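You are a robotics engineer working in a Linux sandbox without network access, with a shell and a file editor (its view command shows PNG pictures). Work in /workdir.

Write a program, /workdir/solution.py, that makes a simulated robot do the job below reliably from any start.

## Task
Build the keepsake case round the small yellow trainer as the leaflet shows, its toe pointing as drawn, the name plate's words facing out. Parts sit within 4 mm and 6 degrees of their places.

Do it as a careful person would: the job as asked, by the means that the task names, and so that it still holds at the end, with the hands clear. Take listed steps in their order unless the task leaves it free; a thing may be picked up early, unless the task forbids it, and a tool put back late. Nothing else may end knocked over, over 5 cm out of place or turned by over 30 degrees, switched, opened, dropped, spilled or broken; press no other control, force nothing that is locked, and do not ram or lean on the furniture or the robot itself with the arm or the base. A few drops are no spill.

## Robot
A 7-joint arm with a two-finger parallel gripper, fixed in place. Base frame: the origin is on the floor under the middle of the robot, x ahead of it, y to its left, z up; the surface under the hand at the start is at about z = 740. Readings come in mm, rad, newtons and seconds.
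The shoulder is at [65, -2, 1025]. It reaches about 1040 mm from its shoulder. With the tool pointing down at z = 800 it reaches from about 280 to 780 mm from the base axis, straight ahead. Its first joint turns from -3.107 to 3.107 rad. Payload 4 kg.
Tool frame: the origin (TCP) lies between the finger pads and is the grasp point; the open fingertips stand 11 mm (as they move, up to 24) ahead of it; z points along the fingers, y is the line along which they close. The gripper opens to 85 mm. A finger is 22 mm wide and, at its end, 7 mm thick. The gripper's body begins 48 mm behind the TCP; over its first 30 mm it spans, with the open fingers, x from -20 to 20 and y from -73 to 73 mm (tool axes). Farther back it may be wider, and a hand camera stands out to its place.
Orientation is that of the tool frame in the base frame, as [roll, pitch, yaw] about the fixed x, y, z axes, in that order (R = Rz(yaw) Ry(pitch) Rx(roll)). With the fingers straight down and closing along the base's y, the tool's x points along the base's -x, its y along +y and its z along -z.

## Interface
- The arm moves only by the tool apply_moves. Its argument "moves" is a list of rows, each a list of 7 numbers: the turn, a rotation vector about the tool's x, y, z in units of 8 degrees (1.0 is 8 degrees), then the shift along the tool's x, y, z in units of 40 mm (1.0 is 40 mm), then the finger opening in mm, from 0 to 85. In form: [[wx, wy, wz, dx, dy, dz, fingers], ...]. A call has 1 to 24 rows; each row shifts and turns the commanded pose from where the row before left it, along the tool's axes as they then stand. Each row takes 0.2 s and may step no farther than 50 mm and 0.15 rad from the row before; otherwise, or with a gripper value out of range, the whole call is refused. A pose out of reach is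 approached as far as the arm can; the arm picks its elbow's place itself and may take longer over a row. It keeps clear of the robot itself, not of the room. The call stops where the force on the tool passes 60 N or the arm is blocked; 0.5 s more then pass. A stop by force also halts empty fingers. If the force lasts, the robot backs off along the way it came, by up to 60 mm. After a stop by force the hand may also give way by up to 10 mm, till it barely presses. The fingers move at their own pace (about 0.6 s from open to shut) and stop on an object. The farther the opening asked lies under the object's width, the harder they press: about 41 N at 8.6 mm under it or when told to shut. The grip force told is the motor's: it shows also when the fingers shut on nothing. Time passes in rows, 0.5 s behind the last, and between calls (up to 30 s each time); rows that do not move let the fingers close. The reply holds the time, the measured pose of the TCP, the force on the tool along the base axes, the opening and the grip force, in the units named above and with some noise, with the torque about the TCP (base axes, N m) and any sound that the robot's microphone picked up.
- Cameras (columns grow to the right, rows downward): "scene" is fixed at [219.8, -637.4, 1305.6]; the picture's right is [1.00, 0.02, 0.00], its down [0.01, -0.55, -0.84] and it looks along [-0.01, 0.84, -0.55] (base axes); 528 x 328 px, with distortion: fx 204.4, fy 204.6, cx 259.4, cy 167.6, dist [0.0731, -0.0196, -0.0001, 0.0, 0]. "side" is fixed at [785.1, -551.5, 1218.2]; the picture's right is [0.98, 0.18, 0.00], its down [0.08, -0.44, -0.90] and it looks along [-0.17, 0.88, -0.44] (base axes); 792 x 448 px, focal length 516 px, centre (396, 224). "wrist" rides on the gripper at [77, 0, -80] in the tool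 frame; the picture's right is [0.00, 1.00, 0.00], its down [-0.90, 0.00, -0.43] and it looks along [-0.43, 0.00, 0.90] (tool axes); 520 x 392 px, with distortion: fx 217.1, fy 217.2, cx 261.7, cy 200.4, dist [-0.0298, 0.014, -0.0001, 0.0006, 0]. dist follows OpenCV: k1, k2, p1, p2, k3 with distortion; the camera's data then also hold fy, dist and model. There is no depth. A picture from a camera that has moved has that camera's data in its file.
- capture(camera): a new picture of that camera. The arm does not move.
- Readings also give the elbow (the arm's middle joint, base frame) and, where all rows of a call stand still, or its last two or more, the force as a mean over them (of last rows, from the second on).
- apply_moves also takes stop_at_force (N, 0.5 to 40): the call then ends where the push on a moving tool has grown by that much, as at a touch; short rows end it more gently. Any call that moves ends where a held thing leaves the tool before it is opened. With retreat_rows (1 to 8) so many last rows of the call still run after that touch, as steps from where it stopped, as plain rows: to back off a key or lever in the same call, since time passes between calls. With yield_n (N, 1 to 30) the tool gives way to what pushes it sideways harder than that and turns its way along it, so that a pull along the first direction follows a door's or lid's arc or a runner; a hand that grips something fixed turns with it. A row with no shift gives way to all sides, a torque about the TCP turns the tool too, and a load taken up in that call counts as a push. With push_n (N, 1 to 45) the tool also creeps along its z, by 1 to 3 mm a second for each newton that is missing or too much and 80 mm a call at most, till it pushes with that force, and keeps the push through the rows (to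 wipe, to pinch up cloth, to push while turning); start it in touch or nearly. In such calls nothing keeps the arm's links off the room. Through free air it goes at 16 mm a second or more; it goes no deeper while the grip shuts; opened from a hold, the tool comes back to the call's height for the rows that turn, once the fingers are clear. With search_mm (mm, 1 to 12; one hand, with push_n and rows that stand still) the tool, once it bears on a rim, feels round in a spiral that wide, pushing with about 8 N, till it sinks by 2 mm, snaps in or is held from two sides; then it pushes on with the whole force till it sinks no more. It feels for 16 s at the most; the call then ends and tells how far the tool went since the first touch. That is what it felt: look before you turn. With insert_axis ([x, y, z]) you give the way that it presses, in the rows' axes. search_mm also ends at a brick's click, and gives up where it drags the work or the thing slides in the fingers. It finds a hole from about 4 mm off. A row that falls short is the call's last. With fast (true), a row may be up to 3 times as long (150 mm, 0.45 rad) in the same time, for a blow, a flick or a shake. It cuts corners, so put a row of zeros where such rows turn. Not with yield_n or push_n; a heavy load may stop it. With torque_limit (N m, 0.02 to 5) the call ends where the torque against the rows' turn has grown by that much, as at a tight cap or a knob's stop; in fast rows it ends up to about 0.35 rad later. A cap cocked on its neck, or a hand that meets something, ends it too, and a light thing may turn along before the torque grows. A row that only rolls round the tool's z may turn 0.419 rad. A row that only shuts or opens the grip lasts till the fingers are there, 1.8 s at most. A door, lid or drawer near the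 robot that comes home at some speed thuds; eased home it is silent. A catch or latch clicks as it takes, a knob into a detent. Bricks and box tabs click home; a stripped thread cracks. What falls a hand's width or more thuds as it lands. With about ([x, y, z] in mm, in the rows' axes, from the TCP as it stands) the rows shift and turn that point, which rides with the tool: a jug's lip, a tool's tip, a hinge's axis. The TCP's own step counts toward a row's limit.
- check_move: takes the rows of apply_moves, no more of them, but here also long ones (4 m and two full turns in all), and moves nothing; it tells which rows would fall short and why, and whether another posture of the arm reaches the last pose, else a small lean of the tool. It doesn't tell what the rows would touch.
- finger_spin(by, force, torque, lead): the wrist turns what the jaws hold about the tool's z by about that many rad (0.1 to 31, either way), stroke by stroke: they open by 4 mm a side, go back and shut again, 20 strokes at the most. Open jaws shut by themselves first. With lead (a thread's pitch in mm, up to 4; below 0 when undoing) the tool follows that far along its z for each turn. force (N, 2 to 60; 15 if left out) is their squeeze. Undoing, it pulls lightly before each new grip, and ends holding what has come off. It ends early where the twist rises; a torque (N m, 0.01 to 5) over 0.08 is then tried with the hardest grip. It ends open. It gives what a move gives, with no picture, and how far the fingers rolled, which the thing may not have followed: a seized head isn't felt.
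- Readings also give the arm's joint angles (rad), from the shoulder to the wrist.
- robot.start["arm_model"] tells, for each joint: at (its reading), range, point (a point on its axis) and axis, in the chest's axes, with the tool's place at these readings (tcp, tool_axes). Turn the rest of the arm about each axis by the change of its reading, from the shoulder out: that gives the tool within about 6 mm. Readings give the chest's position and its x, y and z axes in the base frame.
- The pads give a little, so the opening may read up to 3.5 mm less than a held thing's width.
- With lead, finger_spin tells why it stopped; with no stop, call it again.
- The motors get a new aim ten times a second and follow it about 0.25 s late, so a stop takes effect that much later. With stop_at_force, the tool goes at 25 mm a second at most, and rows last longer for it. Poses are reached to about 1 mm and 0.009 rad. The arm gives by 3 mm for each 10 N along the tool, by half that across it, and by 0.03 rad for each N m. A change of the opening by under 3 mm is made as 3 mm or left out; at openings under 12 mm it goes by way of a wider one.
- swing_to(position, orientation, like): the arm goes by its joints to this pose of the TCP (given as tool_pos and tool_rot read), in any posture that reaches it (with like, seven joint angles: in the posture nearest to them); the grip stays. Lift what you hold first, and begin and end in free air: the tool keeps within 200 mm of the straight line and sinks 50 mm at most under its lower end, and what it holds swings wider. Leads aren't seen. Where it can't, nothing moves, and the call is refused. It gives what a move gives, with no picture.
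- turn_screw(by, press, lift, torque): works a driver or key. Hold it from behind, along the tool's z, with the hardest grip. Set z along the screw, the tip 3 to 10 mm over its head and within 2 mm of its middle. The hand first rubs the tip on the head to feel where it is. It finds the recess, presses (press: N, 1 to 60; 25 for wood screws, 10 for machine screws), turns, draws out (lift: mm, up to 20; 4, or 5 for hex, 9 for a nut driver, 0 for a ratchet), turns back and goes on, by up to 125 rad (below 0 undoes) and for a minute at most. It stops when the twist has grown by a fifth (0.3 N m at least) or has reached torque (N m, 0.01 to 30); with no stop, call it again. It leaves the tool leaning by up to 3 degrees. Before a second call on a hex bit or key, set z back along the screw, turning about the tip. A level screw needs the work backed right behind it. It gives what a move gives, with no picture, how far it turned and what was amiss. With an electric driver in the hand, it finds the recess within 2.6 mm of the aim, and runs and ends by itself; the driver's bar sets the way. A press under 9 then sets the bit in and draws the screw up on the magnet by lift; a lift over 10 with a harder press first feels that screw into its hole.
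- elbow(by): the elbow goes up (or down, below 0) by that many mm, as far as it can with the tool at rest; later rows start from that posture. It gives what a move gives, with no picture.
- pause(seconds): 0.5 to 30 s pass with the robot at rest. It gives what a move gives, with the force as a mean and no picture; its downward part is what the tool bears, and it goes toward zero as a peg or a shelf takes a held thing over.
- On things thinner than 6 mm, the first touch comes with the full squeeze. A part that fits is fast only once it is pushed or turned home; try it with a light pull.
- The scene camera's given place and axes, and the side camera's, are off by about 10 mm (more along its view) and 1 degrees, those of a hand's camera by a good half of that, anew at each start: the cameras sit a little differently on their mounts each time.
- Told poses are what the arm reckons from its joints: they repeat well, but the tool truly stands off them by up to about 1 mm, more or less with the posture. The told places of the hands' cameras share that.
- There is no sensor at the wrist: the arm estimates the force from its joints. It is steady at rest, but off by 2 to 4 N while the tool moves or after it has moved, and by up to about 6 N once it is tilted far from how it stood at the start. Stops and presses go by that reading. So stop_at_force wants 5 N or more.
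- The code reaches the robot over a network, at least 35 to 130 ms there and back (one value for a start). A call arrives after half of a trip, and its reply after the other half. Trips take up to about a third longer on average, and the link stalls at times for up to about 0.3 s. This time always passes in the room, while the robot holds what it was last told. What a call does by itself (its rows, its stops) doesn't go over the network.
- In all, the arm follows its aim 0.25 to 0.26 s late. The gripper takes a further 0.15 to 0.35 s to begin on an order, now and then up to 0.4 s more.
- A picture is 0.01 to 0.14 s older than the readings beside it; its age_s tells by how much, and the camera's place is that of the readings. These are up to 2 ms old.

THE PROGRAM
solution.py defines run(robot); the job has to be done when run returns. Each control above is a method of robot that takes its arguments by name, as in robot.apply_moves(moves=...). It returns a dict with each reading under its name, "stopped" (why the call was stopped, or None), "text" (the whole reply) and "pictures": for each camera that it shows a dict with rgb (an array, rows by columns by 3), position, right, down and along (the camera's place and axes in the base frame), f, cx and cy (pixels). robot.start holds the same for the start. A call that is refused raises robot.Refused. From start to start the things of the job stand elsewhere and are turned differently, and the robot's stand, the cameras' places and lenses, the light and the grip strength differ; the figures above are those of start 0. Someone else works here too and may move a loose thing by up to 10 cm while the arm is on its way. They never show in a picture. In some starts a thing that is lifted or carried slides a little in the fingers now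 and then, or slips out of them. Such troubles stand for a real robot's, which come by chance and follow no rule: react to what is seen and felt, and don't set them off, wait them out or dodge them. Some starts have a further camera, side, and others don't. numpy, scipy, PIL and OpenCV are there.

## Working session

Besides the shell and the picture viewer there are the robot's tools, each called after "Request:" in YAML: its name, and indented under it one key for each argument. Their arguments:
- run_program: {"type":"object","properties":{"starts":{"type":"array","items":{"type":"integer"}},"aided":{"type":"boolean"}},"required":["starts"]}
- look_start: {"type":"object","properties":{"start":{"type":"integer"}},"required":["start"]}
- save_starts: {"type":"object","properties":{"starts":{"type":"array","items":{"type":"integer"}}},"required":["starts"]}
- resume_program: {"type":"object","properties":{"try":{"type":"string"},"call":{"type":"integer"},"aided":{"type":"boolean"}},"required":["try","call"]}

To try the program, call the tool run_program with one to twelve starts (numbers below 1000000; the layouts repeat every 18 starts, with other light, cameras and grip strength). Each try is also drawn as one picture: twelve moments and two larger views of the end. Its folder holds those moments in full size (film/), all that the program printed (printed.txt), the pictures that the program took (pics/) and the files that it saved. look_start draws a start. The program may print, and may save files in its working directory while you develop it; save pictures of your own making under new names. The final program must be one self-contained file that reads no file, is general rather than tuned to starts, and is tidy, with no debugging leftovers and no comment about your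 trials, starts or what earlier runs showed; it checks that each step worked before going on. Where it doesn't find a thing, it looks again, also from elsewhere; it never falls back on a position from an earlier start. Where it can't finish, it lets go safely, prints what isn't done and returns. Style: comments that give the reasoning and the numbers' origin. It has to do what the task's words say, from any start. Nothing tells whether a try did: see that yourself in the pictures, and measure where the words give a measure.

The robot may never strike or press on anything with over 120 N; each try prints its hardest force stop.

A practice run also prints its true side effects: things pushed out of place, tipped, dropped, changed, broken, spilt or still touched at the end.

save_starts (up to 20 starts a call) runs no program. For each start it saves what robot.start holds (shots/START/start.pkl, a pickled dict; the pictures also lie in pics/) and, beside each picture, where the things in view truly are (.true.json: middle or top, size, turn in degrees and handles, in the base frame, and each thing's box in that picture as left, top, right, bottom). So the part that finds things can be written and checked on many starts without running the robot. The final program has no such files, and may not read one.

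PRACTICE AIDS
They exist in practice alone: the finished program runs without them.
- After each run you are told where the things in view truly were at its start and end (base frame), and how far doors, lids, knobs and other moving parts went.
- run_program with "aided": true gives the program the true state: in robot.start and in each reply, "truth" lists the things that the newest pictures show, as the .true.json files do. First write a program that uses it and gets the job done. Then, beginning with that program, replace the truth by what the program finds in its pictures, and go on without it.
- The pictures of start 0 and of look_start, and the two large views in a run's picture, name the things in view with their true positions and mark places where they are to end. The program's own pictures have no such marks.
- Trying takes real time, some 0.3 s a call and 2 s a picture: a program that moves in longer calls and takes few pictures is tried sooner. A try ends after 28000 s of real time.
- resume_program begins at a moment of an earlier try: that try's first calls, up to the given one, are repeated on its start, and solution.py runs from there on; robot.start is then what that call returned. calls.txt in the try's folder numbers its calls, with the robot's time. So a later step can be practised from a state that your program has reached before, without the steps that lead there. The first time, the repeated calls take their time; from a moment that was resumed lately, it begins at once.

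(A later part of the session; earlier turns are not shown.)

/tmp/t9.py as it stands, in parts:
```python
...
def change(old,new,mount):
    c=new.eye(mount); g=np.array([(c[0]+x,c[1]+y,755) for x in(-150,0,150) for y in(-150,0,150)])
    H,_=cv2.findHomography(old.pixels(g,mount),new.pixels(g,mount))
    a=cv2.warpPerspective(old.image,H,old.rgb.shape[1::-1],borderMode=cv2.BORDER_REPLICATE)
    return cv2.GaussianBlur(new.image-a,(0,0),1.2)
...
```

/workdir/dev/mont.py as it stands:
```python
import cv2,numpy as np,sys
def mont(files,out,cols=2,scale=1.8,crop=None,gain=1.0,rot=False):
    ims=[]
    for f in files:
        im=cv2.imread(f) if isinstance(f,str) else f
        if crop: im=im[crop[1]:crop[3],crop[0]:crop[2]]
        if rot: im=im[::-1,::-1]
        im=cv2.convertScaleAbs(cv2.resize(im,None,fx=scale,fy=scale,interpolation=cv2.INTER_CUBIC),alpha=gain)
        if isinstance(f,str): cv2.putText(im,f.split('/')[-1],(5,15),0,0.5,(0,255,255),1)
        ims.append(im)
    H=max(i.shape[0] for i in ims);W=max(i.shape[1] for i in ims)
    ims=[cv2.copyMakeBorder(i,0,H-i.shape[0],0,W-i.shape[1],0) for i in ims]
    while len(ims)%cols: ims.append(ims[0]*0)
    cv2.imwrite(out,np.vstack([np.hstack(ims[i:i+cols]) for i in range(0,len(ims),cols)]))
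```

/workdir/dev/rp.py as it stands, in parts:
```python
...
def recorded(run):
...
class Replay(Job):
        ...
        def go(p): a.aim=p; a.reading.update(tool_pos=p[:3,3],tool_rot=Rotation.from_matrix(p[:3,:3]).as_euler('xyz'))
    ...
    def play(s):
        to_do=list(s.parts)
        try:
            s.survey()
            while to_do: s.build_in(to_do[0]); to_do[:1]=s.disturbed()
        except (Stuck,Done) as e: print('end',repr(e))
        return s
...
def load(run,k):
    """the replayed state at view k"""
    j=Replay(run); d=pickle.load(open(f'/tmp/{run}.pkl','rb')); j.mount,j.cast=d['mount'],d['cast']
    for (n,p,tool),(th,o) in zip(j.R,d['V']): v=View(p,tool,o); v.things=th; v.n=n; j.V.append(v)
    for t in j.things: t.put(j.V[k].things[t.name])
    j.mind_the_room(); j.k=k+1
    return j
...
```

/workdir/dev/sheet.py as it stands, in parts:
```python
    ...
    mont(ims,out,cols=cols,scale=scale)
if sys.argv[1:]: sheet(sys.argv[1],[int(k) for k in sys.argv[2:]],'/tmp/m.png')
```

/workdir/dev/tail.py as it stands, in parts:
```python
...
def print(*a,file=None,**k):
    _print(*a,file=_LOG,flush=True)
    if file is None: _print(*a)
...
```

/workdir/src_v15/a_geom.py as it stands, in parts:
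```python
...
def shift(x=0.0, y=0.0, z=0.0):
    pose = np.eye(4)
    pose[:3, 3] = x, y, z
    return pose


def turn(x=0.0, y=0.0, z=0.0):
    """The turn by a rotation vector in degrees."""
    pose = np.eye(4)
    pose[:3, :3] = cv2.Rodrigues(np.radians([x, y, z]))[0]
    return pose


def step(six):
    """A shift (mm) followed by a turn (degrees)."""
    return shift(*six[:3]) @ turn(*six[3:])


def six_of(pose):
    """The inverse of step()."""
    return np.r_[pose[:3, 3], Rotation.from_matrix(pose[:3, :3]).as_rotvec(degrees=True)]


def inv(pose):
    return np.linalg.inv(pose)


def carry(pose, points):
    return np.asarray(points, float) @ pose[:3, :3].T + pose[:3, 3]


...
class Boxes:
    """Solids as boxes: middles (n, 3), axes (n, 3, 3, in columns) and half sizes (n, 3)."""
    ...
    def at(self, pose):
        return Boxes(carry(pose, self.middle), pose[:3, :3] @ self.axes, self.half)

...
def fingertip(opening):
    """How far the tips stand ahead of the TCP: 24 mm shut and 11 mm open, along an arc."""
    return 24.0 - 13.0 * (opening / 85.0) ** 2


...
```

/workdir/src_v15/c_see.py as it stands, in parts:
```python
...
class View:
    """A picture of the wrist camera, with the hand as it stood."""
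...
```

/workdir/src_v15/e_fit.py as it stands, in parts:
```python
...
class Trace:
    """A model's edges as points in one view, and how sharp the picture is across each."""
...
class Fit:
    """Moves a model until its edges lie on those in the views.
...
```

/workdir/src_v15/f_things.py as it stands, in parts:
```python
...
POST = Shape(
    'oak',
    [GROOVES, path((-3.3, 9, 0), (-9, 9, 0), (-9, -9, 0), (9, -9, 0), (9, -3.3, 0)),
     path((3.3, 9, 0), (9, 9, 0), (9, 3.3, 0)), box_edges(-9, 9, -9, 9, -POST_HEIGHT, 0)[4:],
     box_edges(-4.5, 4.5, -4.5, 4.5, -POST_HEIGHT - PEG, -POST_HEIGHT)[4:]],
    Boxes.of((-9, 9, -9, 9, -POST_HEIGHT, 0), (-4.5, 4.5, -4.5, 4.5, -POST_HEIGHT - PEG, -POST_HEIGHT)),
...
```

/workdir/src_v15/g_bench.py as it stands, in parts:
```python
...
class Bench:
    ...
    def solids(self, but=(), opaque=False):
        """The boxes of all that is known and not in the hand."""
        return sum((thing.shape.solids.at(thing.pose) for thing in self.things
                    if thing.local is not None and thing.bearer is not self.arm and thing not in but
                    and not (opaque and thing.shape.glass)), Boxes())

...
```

```bash
cd /workdir && sed -n 1,330p src/f_things.py
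```

```text
# --------------------------------------------------------------------------- the kit

def path(*points):
    """The edges from point to point."""
    return np.array(list(zip(points, points[1:])), float)


def outline(x0, x1, y0, y1, z):
    return path((x0, y0, z), (x1, y0, z), (x1, y1, z), (x0, y1, z), (x0, y0, z))


def uprights(spots, z0, z1):
    return np.array([((x, y, z0), (x, y, z1)) for x, y in spots], float)


def box_edges(x0, x1, y0, y1, z0, z1):
    return np.concatenate([outline(x0, x1, y0, y1, z1), outline(x0, x1, y0, y1, z0),
                           uprights(itertools.product((x0, x1), (y0, y1)), z0, z1)])


class Shape:
    """What a thing looks like and what room it takes, in its own frame.

    `spread` is how far it usually stands from where it is expected (a step() about its foot),
    `enough` the share of its edges that shows it to be there, `marks` as for search(), `twins`
    the turns that leave it looking much the same, though it isn't. `paint` tells for points of its
    skin which of the `colours` they have, or -1 for none.
    """

    def __init__(self, colours, edges, solids, spread, enough=0.55, marks=None, twins=(), paint=None):
        self.colours, self.paint, self.glass = colours, paint, colours == 'glass'
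        self.edges, self.solids, self.spread = np.concatenate(edges), solids, spread
        self.enough, self.marks, self.twins = enough, marks, twins
        self.foot, self.middle = shift(z=solids.heights[0]), shift(*solids.middle[0])

    def turned(self, pose, way):
        """A pose turned about the shape's middle."""
        return pose @ self.middle @ way @ inv(self.middle)

    def squared(self, pose):
        """A pose turned about the shape's middle till its steepest axis is upright."""
        up = pose[2, :3]
        axis = np.eye(3)[np.abs(up).argmax()] * np.sign(up[np.abs(up).argmax()])
        return self.turned(pose, turn(*np.degrees(np.cross(axis, up))))


# All sizes were measured in wrist pictures of the kit. The case's frame has its origin in the
# middle of the felt on the base's top, the plate's slot towards -y. A part's is in its top.
TABLE, TRAY, FLOOR = 740.0, 749.0, 760.0   # heights of the table, both trays and the base's top
FELT, RIM, LID_TOP = (-98, 98, -40, 40), (-129.7, 129.7, -87.8, 66.5), (-128, 128, -65, 65)
POST_HEIGHT, PEG = 102.0, 13.0
FREE = 36.0   # stands in for the depth of a place that has no rim: any touch within half of it is home
NOT_OAK = 'table white pine felt yellow'

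BASE = Shape(
    'oak', [outline(*FELT, 1.3), outline(-30.5, 30.5, -78.1, -74.4, 0), outline(*RIM, 0)]
    + [outline(x - 4.8, x + 4.8, y - 4.8, y + 4.8, 0) for x in (-113, 113) for y in (-50, 50)],
    Boxes.of((*RIM, -20, 0)), (1.5, 1.5, 0.4, 0, 0, 0.5), twins=[180],
    marks=[('felt', ring(*FELT, 0, -6)), ('oak', ring(*FELT, 0, 6)),
           ('oak', ring(*RIM, 0, -6)), (NOT_OAK, ring(*RIM, -20, 8))])

# The felt, and as bumps the sockets and the slot: nothing should be stood on those or on their edges.
BASE_MARKS = Boxes.of((*FELT, 0, 1.3), (-31, 31, -79, -74, 0, 3),
                      *[(x - 5, x + 5, y - 5, y + 5, 0, 3) for x in (-113, 113) for y in (-50, 50)])

# A post has grooves in its +x and +y faces, 3.8 mm wide with a mouth of 6.6 mm at the top.
GROOVES = np.concatenate([path((-3.3, 9, 0), (-3.3, 3, 0), (3.3, 3, 0), (3.3, 9, 0)),
                          path((9, -3.3, 0), (3, -3.3, 0), (3, 3.3, 0), (9, 3.3, 0)),
                          uprights([(-1.9, 9), (1.9, 9), (9, -1.9), (9, 1.9)], -POST_HEIGHT, -10)])
POST = Shape(
    'oak',
    [GROOVES, path((-3.3, 9, 0), (-9, 9, 0), (-9, -9, 0), (9, -9, 0), (9, -3.3, 0)),
     path((3.3, 9, 0), (9, 9, 0), (9, 3.3, 0)), box_edges(-9, 9, -9, 9, -POST_HEIGHT, 0)[4:],
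     box_edges(-4.5, 4.5, -4.5, 4.5, -POST_HEIGHT - PEG, -POST_HEIGHT)[4:]],
    Boxes.of((-9, 9, -9, 9, -POST_HEIGHT, 0), (-4.5, 4.5, -4.5, 4.5, -POST_HEIGHT - PEG, -POST_HEIGHT)),
    (1.5, 1.5, 0.3, 0, 0, 1.5))

# The back wall is a 4 mm board between two such posts, its felt and grooves towards -y.
WALL_ENDS = shift(x=-113) @ turn(z=-90), shift(x=113) @ turn(z=180)
WALL_BOARD = (-104, 104, -2, 2, -POST_HEIGHT, -2)
WALL = Shape(
    'oak felt', [box_edges(*WALL_BOARD)[:8:2]] + [carry(end, POST.edges) for end in WALL_ENDS],
    Boxes.of(WALL_BOARD) + POST.solids.at(WALL_ENDS[0]) + POST.solids.at(WALL_ENDS[1]),
    (1.5, 1.5, 0.3, 0, 0, 0.5), twins=[180],
    paint=lambda points, normals: 1 * ((normals[:, 1] < -1e-6) & (np.abs(points[:, 0]) < 104)))


def slab(colours, length, height, lean, **more):
    """A 3 mm sheet on its edge, which has play between the rails of its holder and so may lean."""
    span = (-length / 2, length / 2, -1.5, 1.5, -height, 0)
    return Shape(colours, [box_edges(*span)], Boxes.of(span), (2, 0.4, 0.3, lean, 0, 0.3), **more)


SHORT_PANE, LONG_PANE = (slab('glass', length, 100, 1.5, enough=0.45) for length in (90, 216))
PLATE = slab('yellow pine', 60, 30, 3, enough=0.65, paint=lambda points, normals: 1 * (
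    (normals[:, 1] < 0) & (np.abs(points[:, 0]) < 27) & (np.abs(points[:, 2] + 11.5) < 9)))

# The lid may lie with one side on the board, tilted by some 4 degrees.
LID = Shape(
    'oak yellow', [outline(*LID_TOP, -20), outline(-29.5, 29.5, -6.5, 6.5, -0.7)],
    Boxes.of((*LID_TOP, -36, -20), (-30, 30, -7, 7, -20, 0)), (2, 2, 2, 2, 2, 1), enough=0.72,
    paint=lambda points, normals: 1 * (points[:, 2] > -19),
    marks=[('oak', ring(*LID_TOP, -20, -7)), ('oak', ring(*LID_TOP, -20, -35)),
           (NOT_OAK, ring(*LID_TOP, -20, 14))])


def mirrored(*points):
    """The edges along points, and along their mirror images in y."""
    return np.concatenate([path(*points), path(*points) * (1, -1, 1)])


def trainer_paint(points, normals):
    """Only the cloth on the sides and the forefoot counts: the rest is white, like the room's floor."""
    x, z, top = points[:, 0], points[:, 2], normals[:, 2] > 1e-6
    return np.where(top, (24 < x) & (x < 54), (-56 < x) & (x < 44) & (z > 16 - x / 12)) - 1


# The trainer's origin is under the middle of its sole, its toe towards +x. Its edges are the seams
# of the toe cap, the sole, the eyelet strips and the heel patch, and both sides of its round collar.
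TRAINER = Shape(
    'yellow',
    [path((-55.6, 22.4, 47), (-56, 22.5, 21), (-31, 21, 18.5), (-11, 22, 14), (10, 26, 13.7), (28, 27, 13),
          (47, 24, 12.3), (43, 22.5, 25), (37.3, 21.3, 34), (50.5, 11.4, 34), (57, 0.3, 34.5), (57.3, -8.3, 34.5),
          (51, -18, 34), (37.5, -24.6, 34), (43.5, -26.7, 25), (48.5, -28.6, 12.6), (32, -28.6, 13), (15, -26.4, 13.5),
          (-6, -20, 13.7), (-29.4, -19, 18), (-56, -22.2, 20.3), (-55.7, -22, 47)),
     mirrored((-22, 13, 65), (-21, 20.5, 64), (0, 19.5, 53), (16, 18.5, 44.5), (22, 16, 41), (23, 8, 41)),
     mirrored((-28, 14, 64.5), (-45, 16, 56), (-58.5, 15.5, 59.5), (-68, 13, 67), (-73.4, 7.4, 73), (-75.4, 0, 73)),
     mirrored((-26, 18.6, 65.5), (-46, 21.8, 56.5), (-62, 21.6, 60.5), (-71.5, 18.6, 68), (-79.3, 10.7, 72),
              (-82, 0, 72.5))],
    Boxes.of((-76, 56, -19, 19, 0, 31), (-76, -20, -19, 19, 31, 55), (-83, -76, -11, 11, 0, 72),
             (8, 60, -25, 21, 0, 24), (60, 80, -18, 10, 2, 21))
    + Boxes.of((-26, 26, -17, 17, -18, 0)).at(shift(0, 0, 52) @ turn(y=27)),
    (2, 2, 0.4, 0, 0, 1.5), enough=0.68, twins=[180], paint=trainer_paint,
    marks=[('yellow', [(x, y, 36) for x in (-40, -20, 0, 20) for y in (-23, 23)] + [(34, y, 36) for y in (-14, 0, 14)]),
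           ('white', [(68, y, 26) for y in (-12, 0, 12)] + [(76, 0, 26)]),
           ('white pine', [(x, 0, 52) for x in (-10, 0, 10)]),
           ('pine table oak felt', ring(-84, 84, -32, 32, 26, 14, 4))])

# The rack holds the wall and the panes, the board the posts and the plate; the trainer stands on it.
RACK_TOP, BOARD_TOP = (-145, 145, -100, 100), (-135, 135, -150, 150)
RACK = Shape(
    'pine', [outline(*RACK_TOP, 0)],
    Boxes.of((*RACK_TOP, -9, 0), *[(x - 13, x + 13, 57, 83, 0, 16) for x in (-113, 113)],
             *[(x - half, x + half, y + 2 * side, y + 8 * side, 0, 18)
               for x, y, half in ((0, 0, 70), (-70, -70, 30), (70, -70, 30)) for side in (-1, 1)]),
    (2, 2, 0.3, 0, 0, 0.7),
    marks=[('pine white', ring(*RACK_TOP, 0, -7)), ('pine white', ring(*RACK_TOP, 0, -50)),
           ('table white oak', ring(*RACK_TOP, 0, 7))])
BOARD = Shape(
    'pine', [outline(*BOARD_TOP, 0)],
    Boxes.of((*BOARD_TOP, -9, 0), *[(x - 13, x + 13, -88, -62, 0, 16) for x in (-105, -45)],
             *[(-95, -55, -128 + 2 * side, -128 + 8 * side, 0, 9) for side in (-1, 1)]),
    (2, 2, 0.3, 0, 0, 0.7),
    marks=[('pine oak', ring(*BOARD_TOP, 0, -7)), ('pine', ring(*BOARD_TOP, 0, -25)),
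           ('table white oak', ring(*BOARD_TOP, 0, 7))])

# The leaflet's origin is the middle of its foot; it leans back (+y) by 25 degrees. It only has to
# be kept clear of, for which its colours place it well enough.
LEAFLET = Shape(
    'mixed', [np.empty((0, 2, 3))], Boxes.of((-212, 212, -3, 6, 0, 295)).at(turn(x=-25)), None,
    marks=[('white', [(x, 3, 6) for x in range(-200, 201, 25)]),
           ('table pine oak', [(x, -10, 6) for x in range(-200, 201, 25)]),
           ('white', [(x, 0.466 * z, z) for x in (-200, 200) for z in (30, 70)]),
           ('table pine oak', [(x, 0.466 * z, z) for x in (-224, 224) for z in (30, 70)])])


class Thing:
    """A thing and where it is: `local` is its pose on its `bearer`, which it moves with.

    A thing that stands by itself has no bearer; `level` is the height of its origin then.
    """

    def __init__(self, name, shape, level=None, marks=()):
        self.name, self.shape, self.level, self.marks = name, shape, level, list(marks)
        self.bearer = self.local = None

    @property
    def pose(self):
        return self.local if self.bearer is None else self.bearer.pose @ self.local

    def put(self, pose, bearer=None):
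        self.bearer, self.local = bearer, pose if bearer is None else inv(bearer.pose) @ pose


class Part(Thing):
    """A thing that goes into the case.

    `places` are the poses in the case that are equally right, `entry` is how deep it goes in.
    `holder` and `home` say where the kit keeps it, `sunk` how deep it stands in there.
    `grips` are for when it stands, `holds` as for odd_grips().
    """

    def __init__(self, name, shape, places, entry, grips, holds=(), holder=None, home=None, sunk=FREE, level=None):
        super().__init__(name, shape, level)
        self.places, self.entry, self.grips, self.holds = places, entry, grips, holds
        self.holder, self.home, self.sunk = holder, home, sunk
        self.grip = self.place = None   # as chosen by Job.plan()
        self.taken_from = None          # the pose and the bearer before it was last picked up
        self.lost_at = None             # where it was last known to be, till it is seen again
        self.astray = False             # whether it may lie any way
        self.doubtful = False           # whether it has been dropped or missed before

    def height_over(self, place):
        return self.pose[2, 3] - place[2, 3]

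    def homes(self, pitch):
        """Where it may stand in its holder: a sheet that has been put back can be far along its slot."""
        slack = 45 * (self.shape in (SHORT_PANE, LONG_PANE, PLATE) and self.taken_from is not None)
        return [self.holder.pose @ self.home @ shift(x) for x in range(-slack, slack + 1, pitch) if self.holder]

    def miss(self):
        """It wasn't where it seemed to be. Once, it may have been moved; twice, it has fallen."""
        self.astray, self.doubtful = self.astray or self.doubtful, True


class Grip:
    """The tool's pose on a part, for a `spot` of the part that is to lie `depth` behind the tips.

    `taking` and `leaving` are the open hand's poses from the grip outwards, for a part that has fallen.
    """

    def __init__(self, spot, heading, lean, width, cost, depth=11.0, play=22.0):
        self.width, self.cost, self.doubt = width, cost, 2.0
        self.pose = spot @ pointing_down(heading, lean) @ shift(z=depth - fingertip(width))
        self.opening = min(width + play, 78)
        self.taking = self.leaving = np.array([shift(z=back) @ self.pose for back in (0, 15, 30, 45)])

    def askew(self, angle):
        """The same grip turned about a post, which the pads then hold by its edges unless it gives."""
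        grip, way = copy.copy(self), turn(z=angle)
        grip.pose, grip.taking, grip.leaving = way @ self.pose, way @ self.taking, way @ self.leaving
        grip.width, grip.cost = self.width + 3, self.cost + 2 + abs(angle) / 5
        return grip

    def holds(self, gap):
        """Whether the fingers are on the part; the pads may give by 3.5 mm, empty they read under 1."""
        return max(self.width - 1.5 - self.doubt, 1.0) < gap < self.width + self.doubt


def edge_grips(width, offsets):
    """From above, 25 mm down a top edge. Upright and central is best: the part can't swing then."""
    return [Grip(shift(x, 0, -25), heading, lean, width, abs(lean) / 10 + abs(x) / 15)
            for x in offsets for heading in (0, 180) for lean in range(-40, 21, 10)]


POST_GRIPS = [Grip(shift(z=-22), heading, lean, 18, abs(lean) / 10)
              for heading in (0, 90, 180, 270) for lean in range(-40, 21, 10)]
# The case leaves no room to take the trainer by its sides, so the heel's wall is pinched. That
# wall is 7 mm thick and slopes by 7 degrees; with the pads along it, the trainer hangs level.
HEEL = shift(-76.5, 0, 55)
TRAINER_GRIPS = [Grip(HEEL @ turn(y=7), heading, lean, 7, abs(lean) / 8)
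                 for heading in (90, 270) for lean in range(-30, 21, 10)]
# The slot is 25 mm from the long pane, too near for the fingers' links: the plate goes by its ends.
PLATE_GRIPS = [Grip(shift(0, y, -5), heading, lean, 60, abs(lean) / 15 + abs(y) / 6)
               for y in (0, -4) for heading in (90, 270) for lean in range(-25, 26, 5)]
# The lid's handle is taken across or by its ends, whichever lets the tool lean out to reach it.
LID_GRIPS = [Grip(shift(z=-6 if abs(lean) < 25 else -3), heading, lean, width, abs(lean) / 15 + width / 60)
             for heading, width in ((0, 14), (90, 60), (180, 14), (270, 60)) for lean in range(-50, 21, 10)]


@functools.cache
def odd_grips(part):
    """Grips from all sides on a fallen part, the cheaper the more of the pads is on it.

    Its holds are (point, heading, width, slope, how far the fingertips may go past the point crosswise).
    """
    pad = np.array(list(itertools.product(np.arange(-10.75, 11, 0.5), [0], np.arange(-19.75, 0, 0.5))))
    solids, grips = part.shape.solids, []
    for (point, heading, width, slope, beyond), lean in itertools.product(part.holds, range(-180, 180, 10)):
        along, across = np.abs(turn(z=lean)[:2, 0])
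        depth = np.clip((beyond - 11 * along) / max(across, 1e-6), -40, 11)
        grip = Grip(shift(*point) @ turn(y=slope), heading, lean, width, abs(point[0]) / 40, depth, play=12)
        areas = [solids.contain(carry(grip.pose, pad + (0, side * (width / 2 - 0.2), fingertip(width)))).sum() / 4
                 for side in (-1, 1)]
        area = min(areas)
        if part.shape is TRAINER:   # of which only the sole is flat
            area, grip.doubt, grip.opening = max(areas), 9.0, width + 18
        if area > (10 if part.shape is PLATE else 80) and hand(grip.opening).at(grip.pose).gap(solids) > 1:
            grip.cost += 2 * np.log2(440 / area)
            grip.taking = grip.leaving = np.array([grip.pose @ shift(z=-back) for back in (0, 15, 30, 45)])
            grips.append(grip)
            # Where the fingers stop short, the tool can lean across a lying post, to reach further out.
            if part.shape is POST and beyond <= 3:
                grips += [grip.askew(side * (22 - 3.3 * beyond)) for side in (-1, 1)]
    return grips


def scoops(pane, ground):
    """Grips on a pane that the hand can't line up with as it lies; it is too wide for the jaws.

    One pad goes under an edge at a slant, and raises it till the pane stands between the fingers.
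    """
    for side in (0, 90, 180, 270):
        # In the hinge's frame, z leads from the far edge to the near one and y is up from the underside.
        frame = pane.shape.middle @ turn(y=side)
        frame = frame @ turn(z=180 * ((pane.pose @ frame)[2, 1] < 0))
        half, _, depth = np.abs(frame[:3, :3]).T @ pane.shape.solids.half[0]
        hinge, xs, pushes = frame @ shift(0, -1.5, -depth), np.arange(-half, half, 3), np.arange(0, 101, 2)
        ahead = carry(pane.pose @ hinge, [[(x, 0, -push) for push in pushes] for x in xs])
        free = np.where(ground.room(ahead) < -3, pushes, np.inf).min(1)
        touching = xs[free <= free.min() + 2]
        # About a hinge that slopes by much, a pane doesn't swing.
        slants = (20, 35, 45, 60, 72, 82) if abs((pane.pose @ hinge)[2, 0]) < 0.45 else (20,)
        for along in np.linspace(11 - half, half - 11, 2 * int(half / 20) + 1):
            # What is met to one side of the push only turns the pane.
            stop = free.min() if touching.min() - 11 <= along <= touching.max() + 11 else np.inf
            for slant, lean in itertools.product(slants, (-20, 0, 20)):
                yield from scoop(pane, ground, hinge @ shift(along), 2 * depth, stop, slant, lean, abs(along) / 30)


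def scoop(pane, ground, hinge, span, stop, slant, lean, cost):
    """One such grip, for either side of the camera, if it can work; the pane slides for `stop` if pushed."""

    def pad(raised, pushed, overlap):
        """The end of the pad, with the edge on it; its z points back along the finger."""
        edge = hinge @ shift(z=-pushed) @ turn(x=-raised) @ shift(z=span)
        return edge @ turn(x=raised - slant) @ shift(z=-overlap) @ turn(y=lean)

    # It reaches as far under the edge as the ground allows; on a flat pane it only meets the edge's face.
    tip = list(itertools.product((-11, 0, 11), (0, -4, -7.5), [0]))
    overlap = next((overlap for overlap in np.arange(12, -2.1, -0.5) if all(
        ground.room(carry(pane.pose @ pad(0, pushed, overlap), tip)).min() > 0.6 for pushed in (-8, 3))), None)
    if overlap is None:
        return
    # A pad that is within 43 degrees of upright just pushes a level pane along, unless something stops
    # that. Each degree of the pane's slope allows half a degree more.
    rise, slope = np.degrees(np.arcsin((pane.pose @ [pad(0, 0, 0), hinge])[[0, 1], 2, [1, 2]]))
    pressed = overlap < 1 or rise + slope / 2 < 43
    push = stop if pressed else 0
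```

```bash
cd /workdir && cat > /tmp/i139.py <<'E'
exec(open('/workdir/dev/rp.py').read())
j=Replay('046_start139',until=16)
j.seat_calls=0
def seat(part,place,entry):
    if part.shape is POST: raise Done
    j.go(place@inv(part.local))
j.seat=seat
j.play()
p=j.held; print(p.name, six_of(p.local))
R=j.R
pickle.dump(dict(mount=j.mount,local=p.local,base=j.base.pose,place=p.place,width=p.grip.width),open('/tmp/s139.pkl','wb'))
E
time python3 /tmp/i139.py 2>&1 | tail -22
```

```text
  v11 confirm: base {sup 0.97/0.96 n183 d [ 0.4 -0.7 -0.3  0.   0.   0. ]}
  v11 placed: back wall {sup 0.59/0.48 n230 d [-0.2 -0.7  0.   0.   0.   0.3]} [-0.2  -0.68  0.01  0.    0.    0.31]
  v12 call 80: pose differs by 196
  v12 confirm: board {sup 1.00/1.00 n25 d [ 0.3 -0.6  0.   0.   0.  -0. ]}
  v12 twins: left post [0.87]
  v12 located: left post {sup 0.87/0.87 n149 d [-0.2  0.1  0.1  0.   0.  -0.2]}
  v12 plan: left post 1.4 26 1 [  0.     0.    -9.58 180.     0.     0.  ]
  v13 call 83: pose differs by 91
  v13 before the grip: left post {sup 0.86/0.86 n246 d [-0.9  0.6  0.6  0.   0.   0.6]} {sup 0.79/0.79 n98 d [-0.   0.   0.1  0.   0.   0.6]}
  v13 gripped: left post 18
  v13 plan: left post 1.2 1 1 [  0.     0.    -9.58 180.     0.     0.  ]
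  v14 call 89: pose differs by 313
  v13 slipped: left post [356.94 467.86 893.     0.     0.   -50.99] [546.44 218.27 867.98   0.     0.   -43.13]
Trouble with the left post: the left post slipped out of the fingers.
  v14 call 89: pose differs by 283
  v15 call 100: pose differs by 302
end Done()
Traceback (most recent call last):
  File "/tmp/i139.py", line 9, in <module>
    p=j.held; print(p.name, six_of(p.local))
                    ^^^^^^
AttributeError: 'NoneType' object has no attribute 'name'
real	0m30.028s
user	0m33.618s
sys	0m2.231s
```

```bash
cd /workdir && cat > /tmp/i139.py <<'E'
exec(open('/workdir/dev/rp.py').read())
j=Replay('046_start139',until=16)
def seat(part,place,entry):
    if part.shape is POST: raise Done
    print('seat',j.k, [ (n,t[:3,3].round()) for n,p,t in j.R[j.k-2:j.k+3]])
    while j.R[j.k][0]<80: j.k+=1
    j.go(place@inv(part.local))
j.seat=seat
j.play()
p=j.held; print(p.name, six_of(p.local))
pickle.dump(dict(mount=j.mount,local=p.local,base=j.base.pose,place=p.place,width=p.grip.width),open('/tmp/s139.pkl','wb'))
E
time python3 /tmp/i139.py 2>&1 | tail -22; sed -n 28,56p runs/046_start139/calls.txt
```

```text
  v8 twins: back wall [0.94, 0.7]
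  v8 located: back wall {sup 0.94/0.81 n314 d [-0.   0.   0.1  0.   0.   0. ]}
  v8 plan: back wall 2.3 21 1 [ -2.25   0.   -12.23 179.32   0.    15.69]
  v9 before the grip: back wall {sup 0.92/0.76 n615 d [-0.2  0.1  0.   0.   0.   0. ]} {sup 0.95/0.85 n312 d [-0.5  0.2 -0.1  0.   0.  -0. ]}
  v9 gripped: back wall 4
  v9 plan: back wall 2.1 1 1 [ -2.25   0.   -12.23 179.32   0.    15.69]
  v10 hover: back wall
  v10 confirm: base {sup 0.98/0.98 n157 d [-0.4  0.2  0.4  0.   0.  -0. ]}
seat 11 [(43, array([227., 682., 908.])), (55, array([503., 445., 881.])), (67, array([499., 441., 871.])), (80, array([439., 386., 926.])), (83, array([516., 182., 926.]))]
  v12 confirm: base {sup 0.99/0.98 n252 d [ 0.2 -0.1  0.3  0.   0.   0. ]}
  v12 placed: back wall {sup 0.91/0.74 n448 d [ 0.2 -0.   1.1  0.   0.   0.1]} [ 0.25 -0.    1.07  0.    0.    0.15]
  v13 confirm: board {sup 1.00/1.00 n47 d [-0.4  0.2  0.3  0.   0.   0.1]}
  v13 twins: left post [0.8]
  v13 located: left post {sup 0.80/0.80 n100 d [-0.   0.1  0.1  0.   0.  -0. ]}
  v13 plan: left post 1.4 26 1 [  0.     0.    -9.58 180.     0.     0.  ]
  v14 before the grip: left post {sup 0.81/0.77 n262 d [-0.   0.5  0.4  0.   0.   0. ]} {sup 0.88/0.80 n165 d [ 0.1  0.3  0.2  0.   0.  -1.9]}
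  v14 gripped: left post 18
  v14 plan: left post 1.2 1 1 [  0.     0.    -9.58 180.     0.     0.  ]
  v15 hover: left post
  v15 confirm: base {sup 1.00/1.00 n139 d [ 0.4 -0.2 -0.1  0.   0.   0.1]}
end Done()
left post [   0.      0.     -9.58 -180.     -0.     -0.  ]
28 82.3 s capture
29 84.0 s apply_moves
30 84.8 s apply_moves
31 90.4 s swing_to
32 91.8 s apply_moves
33 92.8 s pause
34 92.9 s capture
35 95.8 s apply_moves
36 97.0 s apply_moves
37 98.0 s pause
38 100.0 s apply_moves
39 102.6 s apply_moves
40 106.2 s swing_to
41 111.9 s apply_moves
42 112.9 s pause
43 113.0 s capture
44 114.0 s apply_moves
45 115.0 s pause
46 118.2 s apply_moves
47 119.8 s apply_moves
48 121.4 s apply_moves
49 122.5 s apply_moves
50 123.6 s pause
51 125.9 s apply_moves
52 127.0 s pause
53 127.1 s capture
54 127.9 s apply_moves
55 129.0 s apply_moves
56 130.1 s pause
real	0m30.959s
user	0m34.536s
sys	0m2.320s
```

```bash
cd /workdir && cat > /tmp/o139.py <<'E'
exec(open('/workdir/dev/rp.py').read())
d=pickle.load(open('/tmp/s139.pkl','rb')); R=recorded('046_start139')
class JJ: mount=d['mount']
ims=[]
local=d['local']
for k in (15,16,17,18,19,20,21,22,23):
    n,p,tool=R[k]; v=View(p,tool,18)
    if k==16:
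        slide=(tool@local)[2,3]-862-13; print('slide',slide); local=inv(tool)@shift(z=-slide)@tool@local
    before=tool@local
    pads=tool@shift(z=fingertip(18)-11); pads=pads@turn(y=np.degrees(np.arctan2(pads[2,0],pads[2,2])))
    if k>15:
        fit=Fit(POST.edges,POST.solids,before,Boxes(),[v],JJ.mount,pads,(3,.3,.7,.3,3,.3),hunt=4)
        pose=pads@step(fit.change[:6]*(1,0,1,0,1,0))@inv(pads)@before
        print(k,n,'sup %.2f n%d'%(fit.support,len(fit.hits)),fit.change[:6],fit.doubt[:6],'foot',six_of(inv(d['base']@d['place']@POST.foot)@pose@POST.foot), 'loc',six_of(inv(tool)@pose))
        if fit.support>.6: local=inv(tool)@pose
    z=7; im=cv2.resize(v.rgb[150:300,222:306,::-1],None,fx=z,fy=z,interpolation=cv2.INTER_CUBIC); im=np.clip(im*1.5,0,255).astype(np.uint8); raw=im.copy()
    P=tool@local
    tr=Trace(v,JJ.mount,carry(P,POST.edges),POST.solids.at(P),2)
    for q in ((tr.pixels-(222,150))*z+z/2-.5).round().astype(int): cv2.circle(im,tuple(int(x) for x in q),2,(0,255,0),-1)
    cv2.putText(im,'v%d'%k,(5,25),0,0.8,(0,255,255),2)
    if k in (15,16,18,21,23): ims+= [raw[:, 120:470],im[:,120:470]]
cv2.imwrite('/tmp/m.png',np.vstack([np.hstack(ims[:6]),np.hstack(ims[4:])]))
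E
python3 /tmp/o139.py
```

```text
slide 11.299245690698172
16 110 sup 0.73 n132 [-0.54 -1.14  0.35 -0.18  0.16  0.07] [0.45 0.08 0.5  0.11 0.22 0.29] foot [-1.19 -6.29 13.35  0.02  0.15  0.02] loc [   0.57    0.      1.37 -180.     -0.      0.25]
17 117 sup 0.78 n134 [-0.25 -1.18  0.27 -0.08 -0.03  0.12] [0.45 0.08 0.48 0.1  0.21 0.29] foot [-2.94 -0.6  13.66  0.05  1.14  0.04] loc [   0.82    0.      1.09 -180.     -0.      0.21]
18 123 sup 0.80 n134 [-0.09 -1.18  0.09 -0.12  0.15  0.08] [0.46 0.08 0.48 0.1  0.21 0.28] foot [-3.69  0.55 14.02 -0.25  1.38  0.04] loc [   0.88    0.      0.99 -180.     -0.      0.44]
19 130 sup 0.81 n135 [-0.23 -1.19  0.05 -0.1   0.76  0.09] [0.47 0.08 0.48 0.1  0.24 0.28] foot [-4.02 -1.83 13.99 -0.02  1.36  0.04] loc [   0.95    0.      0.92 -179.99   -0.      1.63]
20 136 sup 0.81 n135 [-0.29 -1.18  0.18 -0.13  0.49  0.09] [0.48 0.08 0.48 0.1  0.24 0.28] foot [-3.35  0.57 14.32  0.14  1.59  0.07] loc [   1.13    0.      0.72 -179.98   -0.      2.4 ]
21 143 sup 0.86 n133 [-0.02 -1.19  0.03 -0.14  0.03  0.08] [0.48 0.08 0.48 0.1  0.23 0.28] foot [-7.07 -1.46 14.19 -0.14  1.99  0.02] loc [   1.14    0.      0.69 -179.98   -0.      2.45]
22 149 sup 0.81 n133 [ 0.14 -1.22  0.07 -0.05 -0.89  0.1 ] [0.46 0.08 0.48 0.1  0.22 0.28] foot [-7.66  0.38 14.37  0.12  2.46  0.01] loc [   1.18    0.      0.64 -180.     -0.      1.05]
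23 160 sup 0.86 n133 [-0.16 -1.2  -0.23 -0.16  1.57  0.09] [0.51 0.08 0.5  0.1  0.25 0.28] foot [-1.63 -0.76 29.93  0.    0.22  0.01] loc [   1.03    0.      0.83 -179.97   -0.      3.51]
```

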